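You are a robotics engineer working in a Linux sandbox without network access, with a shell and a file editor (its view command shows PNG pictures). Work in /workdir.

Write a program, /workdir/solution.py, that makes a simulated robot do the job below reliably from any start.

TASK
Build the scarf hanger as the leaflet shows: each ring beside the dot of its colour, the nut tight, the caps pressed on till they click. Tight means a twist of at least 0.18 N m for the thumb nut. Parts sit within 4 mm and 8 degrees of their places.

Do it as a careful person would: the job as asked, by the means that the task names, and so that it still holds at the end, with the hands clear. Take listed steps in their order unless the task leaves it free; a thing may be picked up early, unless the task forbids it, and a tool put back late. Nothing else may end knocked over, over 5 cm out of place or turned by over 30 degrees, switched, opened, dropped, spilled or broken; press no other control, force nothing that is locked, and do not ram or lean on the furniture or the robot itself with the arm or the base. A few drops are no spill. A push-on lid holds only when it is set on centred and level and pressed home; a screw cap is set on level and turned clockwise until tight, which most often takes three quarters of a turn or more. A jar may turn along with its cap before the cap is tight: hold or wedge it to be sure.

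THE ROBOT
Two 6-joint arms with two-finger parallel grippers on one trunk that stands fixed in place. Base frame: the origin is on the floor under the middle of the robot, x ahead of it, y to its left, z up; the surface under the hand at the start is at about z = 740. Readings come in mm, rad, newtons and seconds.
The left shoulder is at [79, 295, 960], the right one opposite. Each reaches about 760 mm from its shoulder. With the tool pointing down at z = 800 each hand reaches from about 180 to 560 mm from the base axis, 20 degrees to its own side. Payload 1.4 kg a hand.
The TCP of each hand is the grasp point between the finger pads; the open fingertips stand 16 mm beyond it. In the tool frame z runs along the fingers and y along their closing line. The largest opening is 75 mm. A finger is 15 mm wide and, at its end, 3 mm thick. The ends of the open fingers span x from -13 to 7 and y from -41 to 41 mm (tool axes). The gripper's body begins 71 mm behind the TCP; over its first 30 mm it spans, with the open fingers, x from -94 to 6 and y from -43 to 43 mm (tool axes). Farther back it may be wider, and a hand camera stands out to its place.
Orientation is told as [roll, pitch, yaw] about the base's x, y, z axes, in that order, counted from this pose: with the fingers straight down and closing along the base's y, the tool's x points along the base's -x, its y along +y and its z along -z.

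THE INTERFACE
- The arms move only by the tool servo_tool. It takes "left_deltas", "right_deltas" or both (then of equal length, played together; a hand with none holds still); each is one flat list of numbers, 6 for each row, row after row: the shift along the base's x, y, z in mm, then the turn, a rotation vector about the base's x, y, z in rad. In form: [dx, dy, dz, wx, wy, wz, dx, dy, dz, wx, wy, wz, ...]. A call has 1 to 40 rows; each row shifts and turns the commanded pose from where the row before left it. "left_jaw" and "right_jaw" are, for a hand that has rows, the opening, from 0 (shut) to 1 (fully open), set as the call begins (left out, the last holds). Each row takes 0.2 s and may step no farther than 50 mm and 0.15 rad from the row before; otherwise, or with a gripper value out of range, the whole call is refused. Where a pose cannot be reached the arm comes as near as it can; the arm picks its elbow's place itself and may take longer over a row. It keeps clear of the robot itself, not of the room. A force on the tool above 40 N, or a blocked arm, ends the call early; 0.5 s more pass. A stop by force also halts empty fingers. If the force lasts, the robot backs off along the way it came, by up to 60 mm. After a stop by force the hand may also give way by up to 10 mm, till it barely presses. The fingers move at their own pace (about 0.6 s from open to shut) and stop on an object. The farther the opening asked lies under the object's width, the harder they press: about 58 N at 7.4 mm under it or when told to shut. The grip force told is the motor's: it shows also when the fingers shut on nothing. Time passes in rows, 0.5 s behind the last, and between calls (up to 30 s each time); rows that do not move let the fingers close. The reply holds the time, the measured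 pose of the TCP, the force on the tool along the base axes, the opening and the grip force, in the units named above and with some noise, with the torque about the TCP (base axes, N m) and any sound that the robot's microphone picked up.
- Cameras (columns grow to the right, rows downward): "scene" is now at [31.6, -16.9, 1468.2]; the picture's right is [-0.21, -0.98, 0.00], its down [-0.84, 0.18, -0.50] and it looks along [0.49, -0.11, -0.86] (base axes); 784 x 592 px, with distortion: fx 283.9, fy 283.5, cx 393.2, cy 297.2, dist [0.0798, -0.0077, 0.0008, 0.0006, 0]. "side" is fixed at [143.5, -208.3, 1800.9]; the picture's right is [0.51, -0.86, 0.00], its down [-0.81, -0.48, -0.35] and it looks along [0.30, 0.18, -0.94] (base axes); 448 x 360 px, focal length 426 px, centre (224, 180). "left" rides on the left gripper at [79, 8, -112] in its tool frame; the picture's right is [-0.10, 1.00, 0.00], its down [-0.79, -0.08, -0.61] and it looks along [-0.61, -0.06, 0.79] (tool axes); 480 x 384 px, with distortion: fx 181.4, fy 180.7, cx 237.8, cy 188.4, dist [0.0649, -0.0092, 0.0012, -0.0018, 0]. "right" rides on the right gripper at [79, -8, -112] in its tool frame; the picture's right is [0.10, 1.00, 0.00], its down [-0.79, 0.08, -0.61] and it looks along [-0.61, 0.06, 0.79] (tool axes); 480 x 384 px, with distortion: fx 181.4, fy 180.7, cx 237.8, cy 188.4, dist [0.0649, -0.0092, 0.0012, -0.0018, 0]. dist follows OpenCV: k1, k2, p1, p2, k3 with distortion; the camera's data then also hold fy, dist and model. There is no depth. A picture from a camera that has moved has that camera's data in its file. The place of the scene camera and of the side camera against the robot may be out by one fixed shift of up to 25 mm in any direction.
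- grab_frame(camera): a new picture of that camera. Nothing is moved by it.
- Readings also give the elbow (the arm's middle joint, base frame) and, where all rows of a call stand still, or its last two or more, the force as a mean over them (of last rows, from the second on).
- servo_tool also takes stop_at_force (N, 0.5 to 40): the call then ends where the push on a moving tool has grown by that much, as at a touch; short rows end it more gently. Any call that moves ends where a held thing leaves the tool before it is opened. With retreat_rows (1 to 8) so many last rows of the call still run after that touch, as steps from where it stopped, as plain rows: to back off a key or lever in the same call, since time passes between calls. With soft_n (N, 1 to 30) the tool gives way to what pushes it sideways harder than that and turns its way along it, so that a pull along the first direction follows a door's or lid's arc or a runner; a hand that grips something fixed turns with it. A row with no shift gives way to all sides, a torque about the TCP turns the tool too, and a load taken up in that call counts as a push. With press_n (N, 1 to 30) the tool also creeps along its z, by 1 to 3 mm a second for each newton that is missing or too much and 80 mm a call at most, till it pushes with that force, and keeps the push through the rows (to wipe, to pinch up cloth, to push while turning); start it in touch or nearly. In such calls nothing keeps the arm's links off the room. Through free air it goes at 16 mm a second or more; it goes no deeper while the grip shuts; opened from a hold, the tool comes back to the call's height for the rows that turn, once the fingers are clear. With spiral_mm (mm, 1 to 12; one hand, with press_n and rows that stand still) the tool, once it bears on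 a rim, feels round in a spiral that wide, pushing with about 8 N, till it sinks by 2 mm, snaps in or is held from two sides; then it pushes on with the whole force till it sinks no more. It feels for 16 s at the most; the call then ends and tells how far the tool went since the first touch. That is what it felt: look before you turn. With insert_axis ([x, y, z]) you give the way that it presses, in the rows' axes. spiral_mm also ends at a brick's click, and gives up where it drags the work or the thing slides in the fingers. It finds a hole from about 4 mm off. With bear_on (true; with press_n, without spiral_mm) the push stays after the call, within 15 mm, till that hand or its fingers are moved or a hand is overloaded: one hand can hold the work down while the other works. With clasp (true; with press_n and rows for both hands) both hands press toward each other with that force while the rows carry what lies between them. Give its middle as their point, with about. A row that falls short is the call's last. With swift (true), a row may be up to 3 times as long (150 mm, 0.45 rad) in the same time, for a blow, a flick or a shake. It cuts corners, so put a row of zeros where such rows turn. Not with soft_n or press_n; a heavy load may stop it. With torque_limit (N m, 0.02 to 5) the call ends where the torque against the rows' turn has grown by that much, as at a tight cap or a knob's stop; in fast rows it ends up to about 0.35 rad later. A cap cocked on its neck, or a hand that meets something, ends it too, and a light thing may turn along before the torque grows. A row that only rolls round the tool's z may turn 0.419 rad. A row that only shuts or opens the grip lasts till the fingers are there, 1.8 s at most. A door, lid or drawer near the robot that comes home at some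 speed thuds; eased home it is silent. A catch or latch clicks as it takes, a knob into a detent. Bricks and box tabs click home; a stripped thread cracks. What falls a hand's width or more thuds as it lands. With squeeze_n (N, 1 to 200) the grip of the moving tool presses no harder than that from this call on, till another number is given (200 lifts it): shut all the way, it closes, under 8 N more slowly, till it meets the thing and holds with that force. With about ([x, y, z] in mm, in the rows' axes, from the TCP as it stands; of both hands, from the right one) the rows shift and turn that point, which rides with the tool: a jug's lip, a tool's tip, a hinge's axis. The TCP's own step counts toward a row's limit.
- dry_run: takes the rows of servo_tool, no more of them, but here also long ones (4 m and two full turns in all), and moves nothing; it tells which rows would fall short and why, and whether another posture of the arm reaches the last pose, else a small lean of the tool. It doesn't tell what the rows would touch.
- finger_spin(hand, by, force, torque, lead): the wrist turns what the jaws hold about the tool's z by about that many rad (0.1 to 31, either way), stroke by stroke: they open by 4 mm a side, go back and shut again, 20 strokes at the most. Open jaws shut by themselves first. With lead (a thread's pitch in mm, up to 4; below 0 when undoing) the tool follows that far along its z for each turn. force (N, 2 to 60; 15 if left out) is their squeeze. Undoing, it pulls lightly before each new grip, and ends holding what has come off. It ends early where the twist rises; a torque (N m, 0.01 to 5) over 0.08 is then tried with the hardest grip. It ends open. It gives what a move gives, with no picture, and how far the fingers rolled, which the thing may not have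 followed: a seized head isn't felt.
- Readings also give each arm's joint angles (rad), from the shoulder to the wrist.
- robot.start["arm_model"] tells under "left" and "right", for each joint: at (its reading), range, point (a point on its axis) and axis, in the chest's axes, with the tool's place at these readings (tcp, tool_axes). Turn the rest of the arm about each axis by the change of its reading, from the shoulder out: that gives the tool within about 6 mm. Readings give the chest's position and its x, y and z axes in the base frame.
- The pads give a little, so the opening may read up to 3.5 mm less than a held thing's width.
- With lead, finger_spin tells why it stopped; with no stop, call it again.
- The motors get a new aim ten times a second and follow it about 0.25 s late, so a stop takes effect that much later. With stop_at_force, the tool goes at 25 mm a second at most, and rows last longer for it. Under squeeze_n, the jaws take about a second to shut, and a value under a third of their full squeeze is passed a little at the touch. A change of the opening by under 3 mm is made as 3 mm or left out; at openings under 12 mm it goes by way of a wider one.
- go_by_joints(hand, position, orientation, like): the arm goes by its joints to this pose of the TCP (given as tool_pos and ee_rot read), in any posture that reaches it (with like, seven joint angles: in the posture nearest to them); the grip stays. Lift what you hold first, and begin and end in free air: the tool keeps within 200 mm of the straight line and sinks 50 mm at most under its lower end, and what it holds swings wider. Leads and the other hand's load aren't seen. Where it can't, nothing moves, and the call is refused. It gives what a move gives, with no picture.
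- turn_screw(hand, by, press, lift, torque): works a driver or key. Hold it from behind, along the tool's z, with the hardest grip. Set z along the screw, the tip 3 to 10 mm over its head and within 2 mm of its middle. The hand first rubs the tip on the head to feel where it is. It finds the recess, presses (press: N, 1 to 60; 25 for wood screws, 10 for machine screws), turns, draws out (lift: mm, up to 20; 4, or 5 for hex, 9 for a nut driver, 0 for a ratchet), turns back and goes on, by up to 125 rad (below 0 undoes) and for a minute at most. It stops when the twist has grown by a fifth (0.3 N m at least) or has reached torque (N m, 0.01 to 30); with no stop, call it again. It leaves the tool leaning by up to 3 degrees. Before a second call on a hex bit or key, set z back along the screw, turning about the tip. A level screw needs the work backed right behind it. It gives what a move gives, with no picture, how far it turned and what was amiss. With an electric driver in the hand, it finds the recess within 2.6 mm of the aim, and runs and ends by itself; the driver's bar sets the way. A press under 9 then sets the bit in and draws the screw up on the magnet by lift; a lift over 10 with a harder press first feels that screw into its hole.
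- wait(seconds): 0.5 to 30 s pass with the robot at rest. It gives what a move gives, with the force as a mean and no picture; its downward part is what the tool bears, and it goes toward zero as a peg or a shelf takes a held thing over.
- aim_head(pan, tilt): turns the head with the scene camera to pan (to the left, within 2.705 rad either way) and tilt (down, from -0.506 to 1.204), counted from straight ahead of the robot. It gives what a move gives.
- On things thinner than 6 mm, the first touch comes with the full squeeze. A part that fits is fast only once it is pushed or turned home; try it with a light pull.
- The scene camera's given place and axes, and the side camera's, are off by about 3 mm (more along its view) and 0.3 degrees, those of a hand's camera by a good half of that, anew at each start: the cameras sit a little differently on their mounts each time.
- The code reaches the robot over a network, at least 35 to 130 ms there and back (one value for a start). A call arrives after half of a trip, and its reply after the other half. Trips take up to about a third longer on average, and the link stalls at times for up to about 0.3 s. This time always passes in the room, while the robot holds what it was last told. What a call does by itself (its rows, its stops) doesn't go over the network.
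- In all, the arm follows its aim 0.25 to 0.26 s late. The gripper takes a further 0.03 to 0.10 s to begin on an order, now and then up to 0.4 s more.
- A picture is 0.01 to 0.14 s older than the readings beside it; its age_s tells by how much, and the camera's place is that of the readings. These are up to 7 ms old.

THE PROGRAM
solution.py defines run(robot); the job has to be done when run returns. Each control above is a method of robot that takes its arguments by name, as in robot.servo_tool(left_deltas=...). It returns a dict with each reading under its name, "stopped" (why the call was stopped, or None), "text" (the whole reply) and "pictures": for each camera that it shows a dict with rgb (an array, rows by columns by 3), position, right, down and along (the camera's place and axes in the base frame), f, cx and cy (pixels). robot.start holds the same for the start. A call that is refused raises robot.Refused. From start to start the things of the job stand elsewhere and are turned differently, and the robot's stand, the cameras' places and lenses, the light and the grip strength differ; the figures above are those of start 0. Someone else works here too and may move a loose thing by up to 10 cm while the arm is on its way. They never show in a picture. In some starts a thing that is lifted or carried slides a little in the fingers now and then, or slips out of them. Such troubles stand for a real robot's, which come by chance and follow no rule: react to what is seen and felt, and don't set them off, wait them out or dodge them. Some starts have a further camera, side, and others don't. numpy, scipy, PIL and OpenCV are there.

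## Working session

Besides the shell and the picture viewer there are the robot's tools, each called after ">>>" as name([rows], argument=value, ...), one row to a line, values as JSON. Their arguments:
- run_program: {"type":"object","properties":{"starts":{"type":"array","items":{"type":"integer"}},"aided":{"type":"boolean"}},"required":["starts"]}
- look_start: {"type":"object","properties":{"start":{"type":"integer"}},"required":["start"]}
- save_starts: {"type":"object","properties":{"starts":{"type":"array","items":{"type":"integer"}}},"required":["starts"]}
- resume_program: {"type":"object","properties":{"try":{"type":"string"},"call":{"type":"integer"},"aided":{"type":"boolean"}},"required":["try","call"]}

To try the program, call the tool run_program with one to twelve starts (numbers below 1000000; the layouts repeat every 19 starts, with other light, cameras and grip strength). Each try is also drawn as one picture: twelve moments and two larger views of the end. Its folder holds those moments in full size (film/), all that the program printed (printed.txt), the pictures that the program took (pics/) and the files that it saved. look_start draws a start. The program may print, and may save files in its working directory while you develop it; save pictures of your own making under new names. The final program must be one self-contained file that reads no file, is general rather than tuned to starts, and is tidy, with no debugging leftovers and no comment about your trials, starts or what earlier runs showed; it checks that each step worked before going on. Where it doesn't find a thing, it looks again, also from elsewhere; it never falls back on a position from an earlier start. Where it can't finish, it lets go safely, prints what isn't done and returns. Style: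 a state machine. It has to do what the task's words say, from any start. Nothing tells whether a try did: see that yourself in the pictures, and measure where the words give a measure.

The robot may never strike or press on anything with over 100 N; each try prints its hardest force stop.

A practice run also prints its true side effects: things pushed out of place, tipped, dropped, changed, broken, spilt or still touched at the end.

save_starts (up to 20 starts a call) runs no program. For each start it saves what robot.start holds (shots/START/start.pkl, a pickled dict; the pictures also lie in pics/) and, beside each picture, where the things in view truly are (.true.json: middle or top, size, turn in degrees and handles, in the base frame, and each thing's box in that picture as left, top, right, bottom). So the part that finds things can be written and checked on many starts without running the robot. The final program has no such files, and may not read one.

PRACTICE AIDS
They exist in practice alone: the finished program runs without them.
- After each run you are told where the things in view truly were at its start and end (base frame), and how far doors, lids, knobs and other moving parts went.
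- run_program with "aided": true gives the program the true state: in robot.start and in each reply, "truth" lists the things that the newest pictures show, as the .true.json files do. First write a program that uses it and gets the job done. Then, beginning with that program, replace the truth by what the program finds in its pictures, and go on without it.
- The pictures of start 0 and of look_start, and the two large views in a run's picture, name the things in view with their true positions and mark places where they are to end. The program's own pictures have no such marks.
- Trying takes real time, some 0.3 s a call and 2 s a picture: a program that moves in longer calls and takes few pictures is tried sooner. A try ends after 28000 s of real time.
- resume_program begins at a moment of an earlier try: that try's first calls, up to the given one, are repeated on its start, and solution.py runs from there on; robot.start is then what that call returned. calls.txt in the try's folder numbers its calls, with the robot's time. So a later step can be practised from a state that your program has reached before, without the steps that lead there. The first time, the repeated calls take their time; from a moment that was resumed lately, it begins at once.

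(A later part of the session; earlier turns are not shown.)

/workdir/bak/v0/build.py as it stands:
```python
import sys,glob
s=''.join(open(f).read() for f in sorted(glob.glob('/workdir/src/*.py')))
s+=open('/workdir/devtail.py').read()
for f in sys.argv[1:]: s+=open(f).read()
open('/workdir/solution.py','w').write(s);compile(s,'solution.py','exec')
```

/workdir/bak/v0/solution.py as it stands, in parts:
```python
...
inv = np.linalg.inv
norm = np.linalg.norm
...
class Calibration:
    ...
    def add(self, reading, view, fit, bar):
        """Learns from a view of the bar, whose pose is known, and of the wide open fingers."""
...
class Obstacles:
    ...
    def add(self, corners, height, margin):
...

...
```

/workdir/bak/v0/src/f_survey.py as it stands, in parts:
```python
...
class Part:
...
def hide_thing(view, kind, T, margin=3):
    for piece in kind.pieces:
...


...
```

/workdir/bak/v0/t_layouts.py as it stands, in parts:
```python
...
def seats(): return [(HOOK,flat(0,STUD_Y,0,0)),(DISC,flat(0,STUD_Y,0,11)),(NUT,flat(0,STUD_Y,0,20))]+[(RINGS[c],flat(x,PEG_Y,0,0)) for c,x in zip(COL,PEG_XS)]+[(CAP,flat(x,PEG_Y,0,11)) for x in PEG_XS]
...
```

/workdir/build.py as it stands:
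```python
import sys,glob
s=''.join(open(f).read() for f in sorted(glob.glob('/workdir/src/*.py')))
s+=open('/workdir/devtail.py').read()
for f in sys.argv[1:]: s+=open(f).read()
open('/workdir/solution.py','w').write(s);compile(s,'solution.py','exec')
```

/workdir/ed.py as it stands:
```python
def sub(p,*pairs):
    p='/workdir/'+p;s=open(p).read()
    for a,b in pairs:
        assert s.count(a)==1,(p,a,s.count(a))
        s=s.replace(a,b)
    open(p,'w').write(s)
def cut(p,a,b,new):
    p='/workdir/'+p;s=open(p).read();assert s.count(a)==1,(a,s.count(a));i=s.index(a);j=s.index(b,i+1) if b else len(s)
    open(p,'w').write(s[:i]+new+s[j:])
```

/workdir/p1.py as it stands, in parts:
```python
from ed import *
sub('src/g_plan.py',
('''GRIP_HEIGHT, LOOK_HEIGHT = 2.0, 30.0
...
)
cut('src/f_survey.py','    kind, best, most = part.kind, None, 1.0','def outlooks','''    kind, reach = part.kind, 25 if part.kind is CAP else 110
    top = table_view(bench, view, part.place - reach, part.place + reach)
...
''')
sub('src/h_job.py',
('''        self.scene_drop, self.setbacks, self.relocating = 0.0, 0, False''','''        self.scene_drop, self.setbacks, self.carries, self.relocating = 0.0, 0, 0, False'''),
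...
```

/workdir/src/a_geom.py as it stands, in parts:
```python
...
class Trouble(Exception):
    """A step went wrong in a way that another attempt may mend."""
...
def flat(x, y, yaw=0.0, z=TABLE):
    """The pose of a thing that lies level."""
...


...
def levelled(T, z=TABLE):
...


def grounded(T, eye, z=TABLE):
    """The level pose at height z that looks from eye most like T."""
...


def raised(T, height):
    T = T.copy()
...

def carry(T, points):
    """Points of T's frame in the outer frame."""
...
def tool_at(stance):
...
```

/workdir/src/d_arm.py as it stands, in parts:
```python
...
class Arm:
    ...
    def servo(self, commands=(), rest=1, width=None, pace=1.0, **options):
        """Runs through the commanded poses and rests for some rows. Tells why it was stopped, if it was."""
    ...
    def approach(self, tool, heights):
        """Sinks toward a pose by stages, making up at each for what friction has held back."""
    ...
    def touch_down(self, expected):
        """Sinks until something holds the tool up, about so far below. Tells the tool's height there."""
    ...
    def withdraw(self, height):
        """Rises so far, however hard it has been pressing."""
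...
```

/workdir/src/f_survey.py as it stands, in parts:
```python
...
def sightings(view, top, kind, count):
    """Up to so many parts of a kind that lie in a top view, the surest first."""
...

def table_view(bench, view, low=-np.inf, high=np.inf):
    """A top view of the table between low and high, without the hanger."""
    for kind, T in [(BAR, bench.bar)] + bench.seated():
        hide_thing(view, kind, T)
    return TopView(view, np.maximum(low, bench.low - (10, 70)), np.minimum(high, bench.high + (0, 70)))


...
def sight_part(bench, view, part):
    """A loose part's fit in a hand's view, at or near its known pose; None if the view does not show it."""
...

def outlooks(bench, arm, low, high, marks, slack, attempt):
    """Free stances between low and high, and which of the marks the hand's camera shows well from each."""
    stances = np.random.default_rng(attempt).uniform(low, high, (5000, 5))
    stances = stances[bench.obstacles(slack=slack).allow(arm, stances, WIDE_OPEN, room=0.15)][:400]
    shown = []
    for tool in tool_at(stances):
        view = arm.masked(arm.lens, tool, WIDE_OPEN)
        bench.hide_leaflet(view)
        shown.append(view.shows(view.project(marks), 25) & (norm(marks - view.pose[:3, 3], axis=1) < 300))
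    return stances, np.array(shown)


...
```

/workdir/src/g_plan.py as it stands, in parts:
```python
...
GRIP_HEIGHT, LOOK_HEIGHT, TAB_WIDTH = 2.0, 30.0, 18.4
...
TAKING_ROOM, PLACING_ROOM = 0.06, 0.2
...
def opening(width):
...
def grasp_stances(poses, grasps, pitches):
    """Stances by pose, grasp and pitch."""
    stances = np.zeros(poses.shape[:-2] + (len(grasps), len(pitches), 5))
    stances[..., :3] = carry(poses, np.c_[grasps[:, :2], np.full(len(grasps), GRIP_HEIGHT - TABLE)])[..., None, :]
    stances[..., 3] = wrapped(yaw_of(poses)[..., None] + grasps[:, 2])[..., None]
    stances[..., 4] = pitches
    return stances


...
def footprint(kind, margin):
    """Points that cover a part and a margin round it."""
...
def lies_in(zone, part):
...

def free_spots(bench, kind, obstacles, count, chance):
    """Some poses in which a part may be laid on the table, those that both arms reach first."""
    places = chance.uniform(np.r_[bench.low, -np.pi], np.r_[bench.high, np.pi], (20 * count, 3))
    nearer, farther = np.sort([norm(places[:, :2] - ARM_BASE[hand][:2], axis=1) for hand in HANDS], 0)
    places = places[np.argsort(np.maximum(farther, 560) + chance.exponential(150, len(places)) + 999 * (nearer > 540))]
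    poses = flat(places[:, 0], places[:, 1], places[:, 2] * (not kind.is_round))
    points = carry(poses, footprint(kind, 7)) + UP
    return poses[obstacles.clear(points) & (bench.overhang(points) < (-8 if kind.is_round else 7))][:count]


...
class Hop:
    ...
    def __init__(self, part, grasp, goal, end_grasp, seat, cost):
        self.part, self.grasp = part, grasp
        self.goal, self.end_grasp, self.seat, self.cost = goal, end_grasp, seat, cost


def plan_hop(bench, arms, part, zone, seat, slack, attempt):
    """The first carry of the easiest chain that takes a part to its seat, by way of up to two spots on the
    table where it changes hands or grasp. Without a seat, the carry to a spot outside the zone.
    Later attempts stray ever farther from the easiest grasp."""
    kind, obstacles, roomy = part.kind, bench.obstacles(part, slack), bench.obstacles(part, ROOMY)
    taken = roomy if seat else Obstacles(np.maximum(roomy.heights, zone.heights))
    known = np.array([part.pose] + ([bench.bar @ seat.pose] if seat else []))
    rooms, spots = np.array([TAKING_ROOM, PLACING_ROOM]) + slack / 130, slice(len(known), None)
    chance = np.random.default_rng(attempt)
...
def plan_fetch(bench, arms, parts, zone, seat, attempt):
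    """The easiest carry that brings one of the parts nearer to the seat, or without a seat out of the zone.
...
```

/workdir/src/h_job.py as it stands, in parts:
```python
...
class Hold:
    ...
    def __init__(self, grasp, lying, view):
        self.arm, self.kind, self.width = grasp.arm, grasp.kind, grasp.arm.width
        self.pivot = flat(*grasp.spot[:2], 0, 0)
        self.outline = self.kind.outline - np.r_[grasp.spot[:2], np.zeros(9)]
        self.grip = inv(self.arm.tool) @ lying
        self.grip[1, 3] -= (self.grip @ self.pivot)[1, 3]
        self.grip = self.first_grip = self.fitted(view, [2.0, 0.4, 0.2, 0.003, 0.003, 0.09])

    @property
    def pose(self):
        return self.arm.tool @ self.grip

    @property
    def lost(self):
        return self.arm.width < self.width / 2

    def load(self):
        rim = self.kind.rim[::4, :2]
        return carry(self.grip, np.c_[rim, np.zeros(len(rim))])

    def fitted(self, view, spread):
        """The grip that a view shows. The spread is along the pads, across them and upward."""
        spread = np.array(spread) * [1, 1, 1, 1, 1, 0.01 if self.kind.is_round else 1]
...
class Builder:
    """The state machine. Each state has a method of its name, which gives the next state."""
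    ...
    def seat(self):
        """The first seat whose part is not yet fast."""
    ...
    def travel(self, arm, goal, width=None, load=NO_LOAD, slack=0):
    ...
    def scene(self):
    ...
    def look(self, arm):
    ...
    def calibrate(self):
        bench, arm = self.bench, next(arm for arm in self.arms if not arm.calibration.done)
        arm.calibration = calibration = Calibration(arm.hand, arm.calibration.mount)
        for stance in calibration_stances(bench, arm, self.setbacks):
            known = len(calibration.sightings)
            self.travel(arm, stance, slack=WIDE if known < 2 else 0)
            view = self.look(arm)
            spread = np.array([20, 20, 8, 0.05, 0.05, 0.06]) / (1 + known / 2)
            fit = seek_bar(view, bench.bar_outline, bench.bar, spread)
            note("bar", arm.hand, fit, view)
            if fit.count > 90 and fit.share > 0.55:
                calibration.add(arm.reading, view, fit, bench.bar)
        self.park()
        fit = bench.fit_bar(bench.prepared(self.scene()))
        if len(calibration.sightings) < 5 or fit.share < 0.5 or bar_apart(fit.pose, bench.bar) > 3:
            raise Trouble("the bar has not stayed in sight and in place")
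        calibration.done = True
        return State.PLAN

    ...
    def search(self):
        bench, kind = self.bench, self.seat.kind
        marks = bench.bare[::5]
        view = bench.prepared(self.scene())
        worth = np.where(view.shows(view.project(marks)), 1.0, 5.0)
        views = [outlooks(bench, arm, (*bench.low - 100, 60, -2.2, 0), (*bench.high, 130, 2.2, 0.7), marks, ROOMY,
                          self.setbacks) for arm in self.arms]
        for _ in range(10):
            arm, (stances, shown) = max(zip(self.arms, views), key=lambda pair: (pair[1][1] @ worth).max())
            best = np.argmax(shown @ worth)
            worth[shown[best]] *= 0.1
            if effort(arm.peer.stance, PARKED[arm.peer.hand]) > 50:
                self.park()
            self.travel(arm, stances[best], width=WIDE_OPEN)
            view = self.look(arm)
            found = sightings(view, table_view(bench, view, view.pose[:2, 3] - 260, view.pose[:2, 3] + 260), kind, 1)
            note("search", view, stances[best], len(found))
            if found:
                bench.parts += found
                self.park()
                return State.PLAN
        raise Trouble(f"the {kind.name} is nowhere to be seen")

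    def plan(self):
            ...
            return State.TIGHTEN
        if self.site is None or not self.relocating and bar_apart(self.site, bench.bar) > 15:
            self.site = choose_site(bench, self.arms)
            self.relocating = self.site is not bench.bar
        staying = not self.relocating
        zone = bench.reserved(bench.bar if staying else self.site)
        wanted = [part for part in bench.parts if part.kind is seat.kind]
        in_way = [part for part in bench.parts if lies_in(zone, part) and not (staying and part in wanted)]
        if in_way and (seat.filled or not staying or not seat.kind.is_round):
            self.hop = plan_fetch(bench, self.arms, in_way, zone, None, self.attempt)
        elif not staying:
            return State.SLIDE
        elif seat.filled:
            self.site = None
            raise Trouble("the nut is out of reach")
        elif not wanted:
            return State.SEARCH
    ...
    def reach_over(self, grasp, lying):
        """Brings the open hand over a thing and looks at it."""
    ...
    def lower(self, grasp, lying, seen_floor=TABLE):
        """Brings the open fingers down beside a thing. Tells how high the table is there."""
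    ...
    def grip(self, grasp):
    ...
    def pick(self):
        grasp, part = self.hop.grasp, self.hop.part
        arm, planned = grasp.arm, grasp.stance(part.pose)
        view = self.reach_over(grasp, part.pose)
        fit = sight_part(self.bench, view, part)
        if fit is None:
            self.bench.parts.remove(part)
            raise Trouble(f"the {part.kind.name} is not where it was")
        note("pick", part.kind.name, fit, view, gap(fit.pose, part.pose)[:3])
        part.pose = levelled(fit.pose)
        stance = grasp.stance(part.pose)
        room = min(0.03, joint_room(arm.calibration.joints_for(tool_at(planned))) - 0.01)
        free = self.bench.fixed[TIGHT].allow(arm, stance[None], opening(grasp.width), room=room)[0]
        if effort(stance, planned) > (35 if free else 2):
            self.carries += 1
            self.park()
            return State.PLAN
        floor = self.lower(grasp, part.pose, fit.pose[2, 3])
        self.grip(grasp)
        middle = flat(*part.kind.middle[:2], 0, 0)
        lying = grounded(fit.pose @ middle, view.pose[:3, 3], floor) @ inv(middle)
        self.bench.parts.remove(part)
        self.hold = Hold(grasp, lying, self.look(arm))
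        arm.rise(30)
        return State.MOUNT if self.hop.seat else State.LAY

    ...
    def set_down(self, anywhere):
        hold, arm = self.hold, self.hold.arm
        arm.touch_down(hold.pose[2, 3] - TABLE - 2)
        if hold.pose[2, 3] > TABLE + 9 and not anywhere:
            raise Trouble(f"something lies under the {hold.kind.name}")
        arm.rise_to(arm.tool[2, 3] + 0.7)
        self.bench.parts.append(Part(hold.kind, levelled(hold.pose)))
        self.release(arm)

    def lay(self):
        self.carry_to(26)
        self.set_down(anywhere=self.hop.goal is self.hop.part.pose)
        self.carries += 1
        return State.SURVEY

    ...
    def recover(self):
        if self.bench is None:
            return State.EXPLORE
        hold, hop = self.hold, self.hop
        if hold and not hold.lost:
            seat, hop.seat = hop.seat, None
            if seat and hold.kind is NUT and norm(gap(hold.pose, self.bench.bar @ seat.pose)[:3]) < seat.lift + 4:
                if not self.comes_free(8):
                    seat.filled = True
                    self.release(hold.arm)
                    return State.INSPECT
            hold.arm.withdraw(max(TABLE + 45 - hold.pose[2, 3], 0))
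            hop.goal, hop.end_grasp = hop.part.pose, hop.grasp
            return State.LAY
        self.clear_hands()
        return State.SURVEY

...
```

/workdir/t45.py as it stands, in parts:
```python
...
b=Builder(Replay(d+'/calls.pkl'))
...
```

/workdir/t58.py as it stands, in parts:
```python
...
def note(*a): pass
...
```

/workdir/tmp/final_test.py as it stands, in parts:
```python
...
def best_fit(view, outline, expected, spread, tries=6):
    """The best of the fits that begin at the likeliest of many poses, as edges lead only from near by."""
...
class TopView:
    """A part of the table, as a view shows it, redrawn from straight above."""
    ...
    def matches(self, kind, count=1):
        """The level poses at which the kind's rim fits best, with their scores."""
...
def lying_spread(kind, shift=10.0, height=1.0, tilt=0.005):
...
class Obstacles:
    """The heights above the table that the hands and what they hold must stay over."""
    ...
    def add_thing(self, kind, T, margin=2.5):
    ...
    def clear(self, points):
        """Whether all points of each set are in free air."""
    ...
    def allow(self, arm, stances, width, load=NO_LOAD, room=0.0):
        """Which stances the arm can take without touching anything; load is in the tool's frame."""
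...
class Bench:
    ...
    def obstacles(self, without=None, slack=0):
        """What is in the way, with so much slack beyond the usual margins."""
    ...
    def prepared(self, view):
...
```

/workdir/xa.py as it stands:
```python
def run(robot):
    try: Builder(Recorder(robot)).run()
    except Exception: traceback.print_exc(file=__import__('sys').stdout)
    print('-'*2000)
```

```bash
cd /workdir; python3 - <<'E'
from ed import sub
sub('src/g_plan.py',
('''    stances[..., :3] = carry(poses, np.c_[grasps[:, :2], np.full(len(grasps), GRIP_HEIGHT - TABLE)])[..., None, :]
''','''    tips = carry(poses, np.c_[grasps[:, :2], np.full(len(grasps), GRIP_HEIGHT)])
    stances[..., :3] = tips[..., None, :] - TABLE * UP
'''),
('''def free_spots(''','''def is_perched(bench, part):
    """Whether a part has fallen onto the hanger."""
    hanger = Obstacles()
    for kind, T in [(BAR, bench.bar)] + bench.seated():
        hanger.add_thing(kind, T, -1)
    return hanger.clear(carry(levelled(part.pose), footprint(part.kind, 0))[:, None] + UP).mean() < 0.75


def free_spots('''),
('''        self.part, self.grasp = part, grasp
''','''        self.part, self.grasp, self.returns = part, grasp, 0
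'''),
('''def plan_hop(''','''def resting_pose(bench, hop):
    """Where to lay a part whose carry has gone wrong: where it came from, or else at a free spot near there."""
    part, grasp, roomy = hop.part, hop.grasp, bench.obstacles(slack=ROOMY)
    if hop.returns == 1 and not lies_in(bench.obstacles(slack=TIGHT), part):
        return part.pose
    spots = [T for T in free_spots(bench, part.kind, roomy, 200, np.random.default_rng(hop.returns))
             if roomy.allow(grasp.arm, grasp.stance(T)[None], opening(grasp.width), room=PLACING_ROOM)[0]]
    return min(spots, key=lambda T: abs(norm(T[:2, 3] - part.pose[:2, 3]) - 100), default=part.pose)


def plan_hop('''))
sub('src/f_survey.py',
('''def outlooks(''','''def sight_perched(bench, view, kind, place, reach):
    """The fit of a part that lies on the hanger, maybe aslant, near a place; None if the view shows none."""
    for T in (T for seated, T in bench.seated() if seated is kind):
        hide_thing(view, kind, T)
    top = TopView(view, place - reach, place + reach, BAR_TOP + 7)
    spread = lying_spread(kind, 3, 1.5, 0.02) if kind.is_round else lying_spread(kind, 4, 4, 0.12)
    fits = [best_fit(view, kind.outline, raised(T, BAR_TOP), spread, 4) for score, T in top.matches(kind, 3) if score > 0.2]
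    note("perched", *fits, view, [round(float(score), 2) for score, T in top.matches(kind, 3)])
    fits = [fit for fit in fits if fit.count > 0.4 * len(kind.outline) and is_perched(bench, Part(kind, fit.pose))]
    return max(fits, key=lambda fit: fit.score, default=None)


def outlooks('''))
sub('src/h_job.py',
('''    def load(self):
''','''    @property
    def height(self):
        """How far the part's lowest point is above the table."""
        return carry(self.arm.tool, self.load())[:, 2].min() - TABLE

    def load(self):
'''),
('''        view = bench.prepared(self.scene())
        worth =''','''        view = bench.prepared(self.scene())
        hide_hanger(bench, view)
        worth ='''),
('''            view = self.look(arm)
            found = sightings(view, table_view(bench, view, view.pose[:2, 3] - 260, view.pose[:2, 3] + 260), kind, 1)
''','''            view = self.look(arm)
            place, fit = view.pose[:2, 3], sight_perched(bench, copy.deepcopy(view), kind, view.pose[:2, 3], 220)
            found = sightings(view, table_view(bench, view, place - 260, place + 260), kind, 1)
            found = found or [Part(kind, fit.pose)] if fit else found
'''),
('''        if in_way and (seat.filled''','''        if perched := [part for part in wanted if is_perched(bench, part)]:
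            self.hop = plan_fetch(bench, self.arms, perched, zone, None, self.attempt)
        elif in_way and (seat.filled'''),
('''        arm, planned = grasp.arm, grasp.stance(part.pose)
        view = self.reach_over(grasp, part.pose)
        fit = sight_part(self.bench, view, part)
''','''        arm, planned, perched = grasp.arm, grasp.stance(part.pose), is_perched(self.bench, part)
        view = self.reach_over(grasp, part.pose)
        fit = sight_perched(self.bench, view, part.kind, part.place, 70) if perched else sight_part(self.bench, view, part)
'''),
('''        part.pose = levelled(fit.pose)
        stance =''','''        part.pose = fit.pose if perched else levelled(fit.pose)
        stance ='''),
('''        floor = self.lower(grasp, part.pose, fit.pose[2, 3])
        self.grip(grasp)
        middle = flat(*part.kind.middle[:2], 0, 0)
        lying = grounded(fit.pose @ middle, view.pose[:3, 3], floor) @ inv(middle)
''','''        if perched:
            lying = fit.pose
            arm.approach(tool_at(stance), (16, 9, 3, 0))
        else:
            floor, middle = self.lower(grasp, part.pose, fit.pose[2, 3]), flat(*part.kind.middle[:2], 0, 0)
            lying = grounded(fit.pose @ middle, view.pose[:3, 3], floor) @ inv(middle)
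        self.grip(grasp)
'''),
('''        arm.touch_down(hold.pose[2, 3] - TABLE - 2)
        if hold.pose[2, 3] > TABLE + 9 and not anywhere:''','''        arm.touch_down(hold.height - 2)
        if hold.height > 8 and not anywhere:'''),
('anywhere=self.hop.goal is self.hop.part.pose','anywhere=self.hop.returns > 1'),
('''            hold.arm.withdraw(max(TABLE + 45 - hold.pose[2, 3], 0))
            hop.goal, hop.end_grasp = hop.part.pose, hop.grasp
''','''            hold.arm.withdraw(max(45 - hold.height, 0))
            hop.returns += 1
            hop.goal, hop.end_grasp = resting_pose(self.bench, hop), hop.grasp
'''))
sub('src/f_survey.py',
('''def table_view(bench, view, low=-np.inf, high=np.inf):
    """A top view of the table between low and high, without the hanger."""
    for kind, T in [(BAR, bench.bar)] + bench.seated():
        hide_thing(view, kind, T)
''','''def hide_hanger(bench, view):
    for kind, T in [(BAR, bench.bar)] + bench.seated():
        hide_thing(view, kind, T)


def table_view(bench, view, low=-np.inf, high=np.inf):
    """A top view of the table between low and high, without the hanger."""
    hide_hanger(bench, view)
'''))
E
grep -n "def search" -A28 src/h_job.py
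```

```text
214:    def search(self):
215-        bench, kind = self.bench, self.seat.kind
216-        marks = bench.bare[::5]
217-        view = bench.prepared(self.scene())
218-        hide_hanger(bench, view)
219-        worth = np.where(view.shows(view.project(marks)), 1.0, 5.0)
220-        views = [outlooks(bench, arm, (*bench.low - 100, 60, -2.2, 0), (*bench.high, 130, 2.2, 0.7), marks, ROOMY,
221-                          self.setbacks) for arm in self.arms]
222-        for _ in range(10):
223-            arm, (stances, shown) = max(zip(self.arms, views), key=lambda pair: (pair[1][1] @ worth).max())
224-            best = np.argmax(shown @ worth)
225-            worth[shown[best]] *= 0.1
226-            if effort(arm.peer.stance, PARKED[arm.peer.hand]) > 50:
227-                self.park()
228-            self.travel(arm, stances[best], width=WIDE_OPEN)
229-            view = self.look(arm)
230-            place, fit = view.pose[:2, 3], sight_perched(bench, copy.deepcopy(view), kind, view.pose[:2, 3], 220)
231-            found = sightings(view, table_view(bench, view, place - 260, place + 260), kind, 1)
232-            found = found or [Part(kind, fit.pose)] if fit else found
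233-            note("search", view, stances[best], len(found))
234-            if found:
235-                bench.parts += found
236-                self.park()
237-                return State.PLAN
238-        raise Trouble(f"the {kind.name} is nowhere to be seen")
239-
240-    def plan(self):
241-        bench, seat = self.bench, self.seat
242-        if not all(arm.calibration.done for arm in self.arms):
```

```bash
cd /workdir; python3 - <<'E'
from ed import sub
sub('src/h_job.py',
('''            place, fit = view.pose[:2, 3], sight_perched(bench, copy.deepcopy(view), kind, view.pose[:2, 3], 220)
            found = sightings(view, table_view(bench, view, place - 260, place + 260), kind, 1)
            found = found or [Part(kind, fit.pose)] if fit else found
''','''            found = sight_missing(bench, view, kind)
'''))
sub('src/f_survey.py',
('''def outlooks(''','''def sight_missing(bench, view, kind):
    """Up to one part of a kind that a hand's view shows, on the table or else on the hanger."""
    place = view.pose[:2, 3]
    fit = sight_perched(bench, view, kind, place, 220)
    found = sightings(view, table_view(bench, view, place - 260, place + 260), kind, 1)
    return found if found or fit is None else [Part(kind, fit.pose)]


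def outlooks('''))
E
cat > xc.py <<'E'
_mount=Builder.mount;_done=set()
def _mount2(self):
    i=self.bench.seats.index(self.seat);b=self.bench
    rng=np.random.default_rng(int(abs(self.robot.start['left_tool_pos'][0])*10)+i)
    kinds=(1,4,9) if int(abs(self.robot.start['left_tool_pos'][0])*10)%2 else (2,5,9)
    if i in kinds and i not in _done:
        _done.add(i);hold=self.hold;arm=hold.arm
        for k in range(200):
            p=carry(b.bar,[[rng.uniform(-190,190),rng.uniform(-75 if i>3 else -40,35),0]])[0]
            st=self.hop.end_grasp.stance(self.hop.goal,46)
            st[:2]+=p[:2]-Part(hold.kind,self.hop.goal).place
            if b.obstacles().allow(arm,st[None],arm.width,hold.load(),room=.15)[0] and is_perched(b,Part(hold.kind,flat(*p[:2])@flat(*-hold.kind.middle[:2],0,0))): break
        self.travel(arm,st,load=hold.load());arm.servo(width=arm.width+14,rest=4);arm.servo(width=0,rest=4)
        r=self.robot.grab_frame(camera='scene');self.hold=None
        print('DROPPED',hold.kind.name,carry(inv(b.bar),[p])[0],[(t['centre'],t.get('tilt')) for t in r.get('truth',[]) if t['name'].split()[-1]==hold.kind.name.split()[-1] and norm(np.array(t['centre'][:2])-p[:2])<70])
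        raise Trouble('dropped')
    if i==10: raise SystemExit
    return _mount(self)
Builder.mount=_mount2
E
python3 build.py xa.py xc.py; python3 t_sim.py 0 3 | cut -c1-200; timeout 500 python3 t45.py runs/033_start110 2>&1 | tail -3 | cut -c1-200
```

```text
0/3 [-40,0,-23]0 hl0R0 dl32R0 tL16(r 3.8 40) [-40,0,2]0 pR0 or32R0 gR8 br24L8 pr24L0 cl0R0 cl0R0 cL16 cL0 cL0 | hops 20 worst 16 32s
    self.set_down(anywhere=self.hop.returns > 1)
                           ^^^^^^^^^^^^^^^^
AttributeError: 'Hop' object has no attribute 'returns'
```

```bash
cd /workdir; sed -i 's/if i==10: raise SystemExit/if i==10: return State.FINISH/' xc.py; python3 build.py xa.py xc.py
```

```text
(no output)
```

>>> run_program(starts=[76,77,78,80,83,84,85,86,89,92], aided=true)

```text
start 76: the program ran to its end; ended at 2629 s after 1097 calls; force stops 0; side effects: none; picture: runs/036_start76/film.png
truly, at the start (base frame, mm): hanger bar middle [427.0, -64.0, 755.0], turned -92.0 degrees; hanger ring middle [535.0, -438.0, 746.0], turned -108.0 degrees; hanger ring middle [620.0, -326.0, 746.0], turned -138.0 degrees; hanger ring middle [355.0, -356.0, 746.0], turned 175.0 degrees; hanger ring middle [386.0, -475.0, 746.0], turned -160.0 degrees; hanger ring middle [503.0, -322.0, 746.0], turned -73.0 degrees; hanger hook middle [526.0, 339.0, 746.0], turned -13.0 degrees; clamp disc middle [627.0, 311.0, 744.0], turned 93.0 degrees; thumb nut middle [647.0, 221.0, 746.0], turned -97.0 degrees; ring cap middle [432.0, 214.0, 747.0], turned -59.0 degrees; ring cap middle [372.0, 210.0, 747.0], turned 65.0 degrees; ring cap middle [358.0, 253.0, 747.0], turned -59.0 degrees; ring cap middle [406.0, 255.0, 747.0], turned 57.0 degrees; ring cap middle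 [371.0, 328.0, 747.0], turned -154.0 degrees; lip balm middle [290.0, -675.0, 772.0], turned -90.0 degrees; rolled undercap middle [210.0, -675.0, 775.0], turned -90.0 degrees
truly, at the end (base frame, mm): hanger bar middle [407.0, -94.0, 755.0], turned -90.0 degrees; hanger ring middle [535.0, -438.0, 746.0], turned -108.0 degrees; hanger ring middle [620.0, -326.0, 746.0], turned -138.0 degrees; hanger ring middle [355.0, -356.0, 746.0], turned 175.0 degrees; hanger ring middle [386.0, -475.0, 746.0], turned -160.0 degrees; hanger ring middle [503.0, -322.0, 746.0], turned -73.0 degrees; hanger hook middle [467.0, -96.0, 746.0], turned -93.0 degrees; clamp disc middle [426.0, -94.0, 756.0], turned -154.0 degrees; thumb nut middle [425.0, -94.0, 767.0], turned 147.0 degrees; ring cap middle [432.0, 214.0, 747.0], turned -59.0 degrees; ring cap middle [372.0, 210.0, 747.0], turned 65.0 degrees; ring cap middle [358.0, 253.0, 747.0], turned -59.0 degrees; ring cap middle [406.0, 255.0, 747.0], turned 57.0 degrees; ring cap middle [371.0, 328.0, 747.0], turned -154.0 degrees; red tape gun middle [224.0, 534.0, 769.0], turned 10.0 degrees; rolled undercap middle [210.0, -675.0, 775.0], turned -90.0 degrees
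27.05 -101.17   25.14    0.32   -0.  ] 0.04 0.00 [392.54  82.4    3.68  -1.58   0.7 ]
take [0.83 3.24 2.02] [-0.23  0.28 -0.97] 27.00
stroke [ 426.54 -101.03   25.15    0.32   -0.  ] 0.00 0.00 [392.54  82.4    3.68  -1.58   0.7 ]
EXC 
Trying to turn the nut tight: the nut does not come down tight.
== 1095 RECOVER 2613s real 1855
== 1095 SURVEY 2613s real 1855
== 1097 FINISH 2629s real 1861
Not done: thumb nut, pink ring, orange ring, green ring, blue ring, purple ring, cap, cap, cap, cap, cap.
-----------------------------------------------------------------------------------------------------------------------------------------------------------------------------------------------------------------------------------------------------------------------------------------------------------------------------------------------------------------------------------------------------------------------------------------------------------------------------------------------------------------------------------------------------------------------------------------------------------------------------------------------------------------------------------------------------------------------------------------------------------------------------------------------------------------------------------------------------------------------------------------------------------------------------------------------------------------------------------------------------------------------------------------------------------------------------------------------------------------------------------------------------------------------------------------------------------------------------------------------------------------------------------------------------------------------------------------------------------------------------------------------------------------------------------------------------------------------------------------------------------------------------------------------------------------------------------------------------------------------------------------------------------------------------------------------------------------------------------------------------------------------------------------------------------------------------------------------------------------------------------------------------------------------------------------------------------------------------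---------------------------------------------------------------------------------------------------

start 77: the program ran to its end; ended at 712 s after 353 calls; force stops 0; side effects: none; picture: runs/036_start77/film.png
truly, at the start (base frame, mm): hanger bar middle [433.0, 63.0, 755.0], turned -92.0 degrees; hanger ring middle [450.0, -353.0, 746.0], turned 53.0 degrees; hanger ring middle [554.0, -280.0, 746.0], turned 15.0 degrees; hanger ring middle [296.0, -163.0, 746.0], turned 124.0 degrees; hanger ring middle [341.0, -327.0, 746.0], turned -93.0 degrees; hanger ring middle [407.0, -196.0, 746.0], turned -89.0 degrees; hanger hook middle [403.0, 412.0, 746.0], turned 76.0 degrees; clamp disc middle [517.0, 316.0, 744.0], turned 90.0 degrees; thumb nut middle [469.0, 318.0, 746.0], turned 89.0 degrees; ring cap middle [341.0, 257.0, 747.0], turned 46.0 degrees; ring cap middle [333.0, 330.0, 747.0], turned 10.0 degrees; ring cap middle [306.0, 220.0, 747.0], turned 82.0 degrees; ring cap middle [405.0, 301.0, 747.0], turned -99.0 degrees; ring cap middle [289.0, 462.0, 747.0], turned 139.0 degrees; lip balm middle [240.0, -575.0, 772.0], turned -90.0 degrees; scarf slide middle [275.0, -650.0, 750.0], turned -90.0 degrees
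truly, at the end (base frame, mm): hanger bar middle [373.0, -7.0, 755.0], turned -92.0 degrees; hanger ring middle [450.0, -353.0, 746.0], turned 53.0 degrees; hanger ring middle [530.0, -288.0, 746.0], turned 11.0 degrees; hanger ring middle [292.0, -254.0, 746.0], turned 109.0 degrees; hanger ring middle [341.0, -327.0, 746.0], turned -93.0 degrees; hanger ring middle [446.0, -212.0, 746.0], turned 29.0 degrees; hanger hook middle [434.0, -9.0, 746.0], turned -92.0 degrees; clamp disc middle [371.0, 177.0, 755.0], turned 52.0 degrees; thumb nut middle [469.0, 318.0, 746.0], turned 89.0 degrees; ring cap middle [341.0, 257.0, 747.0], turned 46.0 degrees; ring cap middle [333.0, 330.0, 747.0], turned 10.0 degrees; ring cap middle [306.0, 220.0, 747.0], turned 82.0 degrees; ring cap middle [405.0, 301.0, 747.0], turned -99.0 degrees; ring cap middle [289.0, 462.0, 747.0], turned 139.0 degrees; lip balm middle [240.0, -575.0, 772.0], turned -90.0 degrees; rolled undercap middle [160.0, -575.0, 775.0], turned -90.0 degrees
1] sw-0.13 ['cl', 'th', 'pi', 'or', 'gr', 'bl', 'pu', 'ca', 'ca', 'ca', 'ca', 'ca']
== 350 PLAN 697s real 537
HOP clamp disc right [ 0.    0.   -1.15 36.  ] 8.00 [ 512.08 -265.51] [382.75  -8.03] True 1.52
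== 350 PICK 697s real 537
EXC 
Trying to take a part: the clamp disc is not where it was.
== 352 RECOVER 705s real 540
== 352 SURVEY 705s real 540
== 353 FINISH 712s real 543
Not done: clamp disc, thumb nut, pink ring, orange ring, green ring, blue ring, purple ring, cap, cap, cap, cap, cap.
--------------------------------------------------------------------------------------------------------------------------------------------------------------------------------------------------------------------------------------------------------------------------------------------------------------------------------------------------------------------------------------------------------------------------------------------------------------------------------------------------------------------------------------------------------------------------------------------------------------------------------------------------------------------------------------------------------------------------------------------------------------------------------------------------------------------------------------------------------------------------------------------------------------------------------------------------------------------------------------------------------------------------------------------------------------------------------------------------------------------------------------------------------------------------------------------------------------------------------------------------------------------------------------------------------------------------------------------------------------------------------------------------------------------------------------------------------------------------------------------------------------------------------------------------------------------------------------------------------------------------------------------------------------------------------------------------------------------------------------------------------------------------------------------------------------------------------------------------------------------------------------------------------------------------------------------------------------------------------------------------------------------------------------------------------------------------------

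start 78: the program ran to its end; ended at 1571 s after 801 calls; force stops 0; side effects: none; picture: runs/036_start78/film.png
truly, at the start (base frame, mm): hanger bar middle [352.0, 105.0, 755.0], turned 91.0 degrees; hanger ring middle [370.0, -418.0, 746.0], turned -94.0 degrees; hanger ring middle [564.0, -240.0, 746.0], turned 41.0 degrees; hanger ring middle [320.0, -160.0, 746.0], turned 75.0 degrees; hanger ring middle [333.0, -279.0, 746.0], turned -59.0 degrees; hanger ring middle [446.0, -250.0, 746.0], turned -80.0 degrees; hanger hook middle [458.0, 406.0, 746.0], turned -39.0 degrees; clamp disc middle [593.0, 389.0, 744.0], turned 30.0 degrees; thumb nut middle [457.0, 170.0, 746.0], turned 168.0 degrees; ring cap middle [278.0, 211.0, 747.0], turned 96.0 degrees; ring cap middle [456.0, 280.0, 747.0], turned 51.0 degrees; ring cap middle [312.0, 420.0, 747.0], turned 150.0 degrees; ring cap middle [310.0, 358.0, 747.0], turned -148.0 degrees; ring cap middle [361.0, 411.0, 747.0], turned -171.0 degrees; lip balm middle [240.0, -575.0, 772.0], turned -90.0 degrees; rolled undercap middle [160.0, -575.0, 775.0], turned -90.0 degrees
truly, at the end (base frame, mm): hanger bar middle [365.0, 100.0, 756.0], turned 82.0 degrees; hanger ring middle [400.0, -61.0, 746.0], turned 85.0 degrees; hanger ring middle [411.0, 16.0, 746.0], turned 83.0 degrees; hanger ring middle [421.0, 93.0, 746.0], turned 83.0 degrees; hanger ring middle [432.0, 170.0, 746.0], turned 83.0 degrees; hanger ring middle [443.0, 247.0, 746.0], turned 83.0 degrees; hanger hook middle [305.0, 108.0, 746.0], turned 82.0 degrees; clamp disc middle [347.0, 102.0, 756.0], turned -88.0 degrees; thumb nut middle [348.0, 102.0, 766.0], turned 179.0 degrees; ring cap middle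 [380.0, 19.0, 758.0], turned 95.0 degrees; ring cap middle [326.0, 321.0, 747.0], turned 52.0 degrees; ring cap middle [451.0, 247.0, 748.0], turned 60.0 degrees; ring cap middle [310.0, 358.0, 747.0], turned -148.0 degrees; ring cap middle [369.0, -58.0, 758.0], turned -173.0 degrees; lip balm middle [240.0, -575.0, 772.0], turned -90.0 degrees; rolled undercap middle [160.0, -575.0, 775.0], turned -90.0 degrees
59] r[-0.08  0.05 82.17] sw-0.01 ['ca', 'ca']
== 782 PLAN 1535s real 1128
HOP cap left [ 0.    0.   -1.57 17.  ] 0.00 [318.63 326.07] [383.5  101.42] True 1.00
== 782 PICK 1535s real 1128
pick cap n45/0.70 p[318.72 326.64 740.24] r[ 0.02 -0.01 -0.  ] sw0.04 [0.09 0.57 0.24]
low [-1.73  0.16] 1.66 1.92
shut 3.58 15.70
grip n17/0.74 p[-328.04  315.92  741.93] r[ 0.    0.   90.12] sw-0.06 [ 0.07 -0.03 -0.  ] 15.70
== 795 MOUNT 1556s real 1138
== 795 FINISH 1556s real 1138
Not done: cap, cap, cap.
-------------------------------------------------------------------------------------------------------------------------------------------------------------------------------------------------------------------------------------------------------------------------------------------------------------------------------------------------------------------------------------------------------------------------------------------------------------------------------------------------------------------------------------------------------------------------------------------------------------------------------------------------------------------------------------------------------------------------------------------------------------------------------------------------------------------------------------------------------------------------------------------------------------------------------------------------------------------------------------------------------------------------------------------------------------------------------------------------------------------------------------------------------------------------------------------------------------------------------------------------------------------------------------------------------------------------------------------------------------------------------------------------------------------------------------------------------------------------------------------------------------------------------------------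-------------------------------------------------------------------------------------------------------------------------------------------------------------------------------------------------------------------------------------------------------------------------------------------------------------------------------------------------------------------------------------------------------------------------------------------------------------------------------------------------------------------------------------

start 80: the program ran to its end; ended at 1468 s after 722 calls; force stops 0; side effects: none; picture: runs/036_start80/film.png
truly, at the start (base frame, mm): hanger bar middle [300.0, 2.0, 755.0], turned -90.0 degrees; hanger ring middle [409.0, -441.0, 746.0], turned -98.0 degrees; hanger ring middle [514.0, -327.0, 746.0], turned -66.0 degrees; hanger ring middle [307.0, -310.0, 746.0], turned 8.0 degrees; hanger ring middle [241.0, -430.0, 746.0], turned -9.0 degrees; hanger ring middle [401.0, -306.0, 746.0], turned 173.0 degrees; hanger hook middle [483.0, 387.0, 746.0], turned -67.0 degrees; clamp disc middle [485.0, 269.0, 744.0], turned -32.0 degrees; thumb nut middle [410.0, 89.0, 746.0], turned 44.0 degrees; ring cap middle [310.0, 300.0, 747.0], turned -158.0 degrees; ring cap middle [250.0, 280.0, 747.0], turned -122.0 degrees; ring cap middle [262.0, 357.0, 747.0], turned 88.0 degrees; ring cap middle [370.0, 230.0, 747.0], turned -27.0 degrees; ring cap middle [349.0, 353.0, 747.0], turned 45.0 degrees; leaflet middle [528.0, 2.0, 888.0], turned -90.0 degrees
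truly, at the end (base frame, mm): hanger bar middle [349.0, -36.0, 756.0], turned -95.0 degrees; hanger ring middle [305.0, 124.0, 746.0], turned -94.0 degrees; hanger ring middle [299.0, 46.0, 746.0], turned -94.0 degrees; hanger ring middle [293.0, -32.0, 746.0], turned -94.0 degrees; hanger ring middle [286.0, -109.0, 746.0], turned -94.0 degrees; hanger ring middle [280.0, -187.0, 746.0], turned -95.0 degrees; hanger hook middle [410.0, -40.0, 746.0], turned -93.0 degrees; clamp disc middle [367.0, -38.0, 756.0], turned 162.0 degrees; thumb nut middle [366.0, -37.0, 766.0], turned 18.0 degrees; ring cap middle [336.0, 122.0, 758.0], turned -155.0 degrees; ring cap middle [330.0, 44.0, 758.0], turned -119.0 degrees; ring cap middle [292.0, 126.0, 747.0], turned 89.0 degrees; ring cap middle [371.0, 229.0, 747.0], turned -28.0 degrees; ring cap middle [349.0, 353.0, 747.0], turned 45.0 degrees; lip balm middle [190.0, -625.0, 772.0], turned -90.0 degrees; red tape gun middle [124.0, 584.0, 769.0], turned 10.0 degrees
9.04] r[  0.09  -0.13 -94.92] sw-0.06 ['ca', 'ca']
== 699 PLAN 1429s real 1050
HOP cap left [ 0.    0.   -1.15 17.  ] 0.00 [376.02 238.94] [328.25 -23.86] True 1.00
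== 699 PICK 1429s real 1050
pick cap n48/0.75 p[376.26 241.01 739.69] r[0.06 0.01 0.  ] sw-0.04 [ 0.24  2.07 -0.31]
low [-1.76  0.16] 2.50 -1.13
shut 2.91 15.70
grip n16/0.73 p[-66.29 440.89 738.89] r[ 0.02  0.02 66.04] sw0.14 [0.77 0.27 0.02] 15.70
== 713 MOUNT 1450s real 1061
== 713 FINISH 1450s real 1061
Not done: cap, cap, cap.
--------------------------------------------------------------------------------------------------------------------------------------------------------------------------------------------------------------------------------------------------------------------------------------------------------------------------------------------------------------------------------------------------------------------------------------------------------------------------------------------------------------------------------------------------------------------------------------------------------------------------------------------------------------------------------------------------------------------------------------------------------------------------------------------------------------------------------------------------------------------------------------------------------------------------------------------------------------------------------------------------------------------------------------------------------------------------------------------------------------------------------------------------------------------------------------------------------------------------------------------------------------------------------------------------------------------------------------------------------------------------------------------------------------------------------------------------------------------------------------------------------------------------------------------------------------------------------------------------------------------------------------------------------------------------------------------------------------------------------------------------------------------------------------------------------------------------------------------------------------------------------------------------------------------------------------------------------------------------------------------------------------------------------------------------------------------------------

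start 83: the program ran to its end; ended at 1327 s after 554 calls; force stops 0; side effects: none; picture: runs/036_start83/film.png
truly, at the start (base frame, mm): hanger bar middle [344.0, 27.0, 755.0], turned -98.0 degrees; hanger ring middle [560.0, -399.0, 746.0], turned -101.0 degrees; hanger ring middle [581.0, -287.0, 746.0], turned -105.0 degrees; hanger ring middle [355.0, -264.0, 746.0], turned -35.0 degrees; hanger ring middle [377.0, -418.0, 746.0], turned 62.0 degrees; hanger ring middle [457.0, -161.0, 746.0], turned 3.0 degrees; hanger hook middle [536.0, 343.0, 746.0], turned -49.0 degrees; clamp disc middle [487.0, 216.0, 744.0], turned -70.0 degrees; thumb nut middle [473.0, 145.0, 746.0], turned 146.0 degrees; ring cap middle [337.0, 296.0, 747.0], turned 154.0 degrees; ring cap middle [448.0, 279.0, 747.0], turned 71.0 degrees; ring cap middle [293.0, 323.0, 747.0], turned 62.0 degrees; ring cap middle [341.0, 257.0, 747.0], turned 67.0 degrees; ring cap middle [396.0, 399.0, 747.0], turned -127.0 degrees; lip balm middle [240.0, -625.0, 772.0], turned -90.0 degrees; rolled undercap middle [160.0, -625.0, 775.0], turned -90.0 degrees
truly, at the end (base frame, mm): hanger bar middle [378.0, 24.0, 756.0], turned -99.0 degrees; hanger ring middle [347.0, 187.0, 746.0], turned -100.0 degrees; hanger ring middle [335.0, 109.0, 746.0], turned -99.0 degrees; hanger ring middle [382.0, 47.0, 772.0], turned -102.0 degrees; hanger ring middle [377.0, -418.0, 746.0], turned 62.0 degrees; hanger ring middle [457.0, -161.0, 746.0], turned 3.0 degrees; hanger hook middle [437.0, 15.0, 746.0], turned -97.0 degrees; clamp disc middle [394.0, 21.0, 756.0], turned -103.0 degrees; thumb nut middle [395.0, 21.0, 766.0], turned 119.0 degrees; ring cap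 middle [337.0, 296.0, 747.0], turned 154.0 degrees; ring cap middle [448.0, 279.0, 747.0], turned 71.0 degrees; ring cap middle [293.0, 323.0, 747.0], turned 62.0 degrees; ring cap middle [341.0, 257.0, 747.0], turned 67.0 degrees; ring cap middle [396.0, 399.0, 747.0], turned -127.0 degrees; red tape gun middle [174.0, 584.0, 769.0], turned 10.0 degrees; lip balm middle [240.0, -625.0, 772.0], turned -90.0 degrees
nd can bring the green ring to its place.
== 553 RECOVER 1220s real 1055
== 553 SURVEY 1220s real 1055
survey n122/0.65 p[375.58  26.73 738.9 ] r[  0.26  -0.08 -99.59] sw-0.08 ['gr', 'bl', 'pu', 'ca', 'ca', 'ca', 'ca', 'ca']
== 554 PLAN 1220s real 1060
EXC 
Trying to choose the next step: no hand can bring the green ring to its place.
== 554 RECOVER 1220s real 1075
== 554 SURVEY 1220s real 1075
== 554 FINISH 1220s real 1075
Not done: green ring, blue ring, purple ring, cap, cap, cap, cap, cap.
-----------------------------------------------------------------------------------------------------------------------------------------------------------------------------------------------------------------------------------------------------------------------------------------------------------------------------------------------------------------------------------------------------------------------------------------------------------------------------------------------------------------------------------------------------------------------------------------------------------------------------------------------------------------------------------------------------------------------------------------------------------------------------------------------------------------------------------------------------------------------------------------------------------------------------------------------------------------------------------------------------------------------------------------------------------------------------------------------------------------------------------------------------------------------------------------------------------------------------------------------------------------------------------------------------------------------------------------------------------------------------------------------------------------------------------------------------------------------------------------------------------------------------------------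---------------------------------------------------------------------------------------------------------------------------------------------------------------------------------------------------------------------------------------------------------------------------------------------------------------------------------------------------------------------------------------------------------------------------------------------------------------------------------------------------------------------------------------

start 84: the program ran to its end; ended at 481 s after 187 calls; force stops 0; side effects: none; picture: runs/036_start84/film.png
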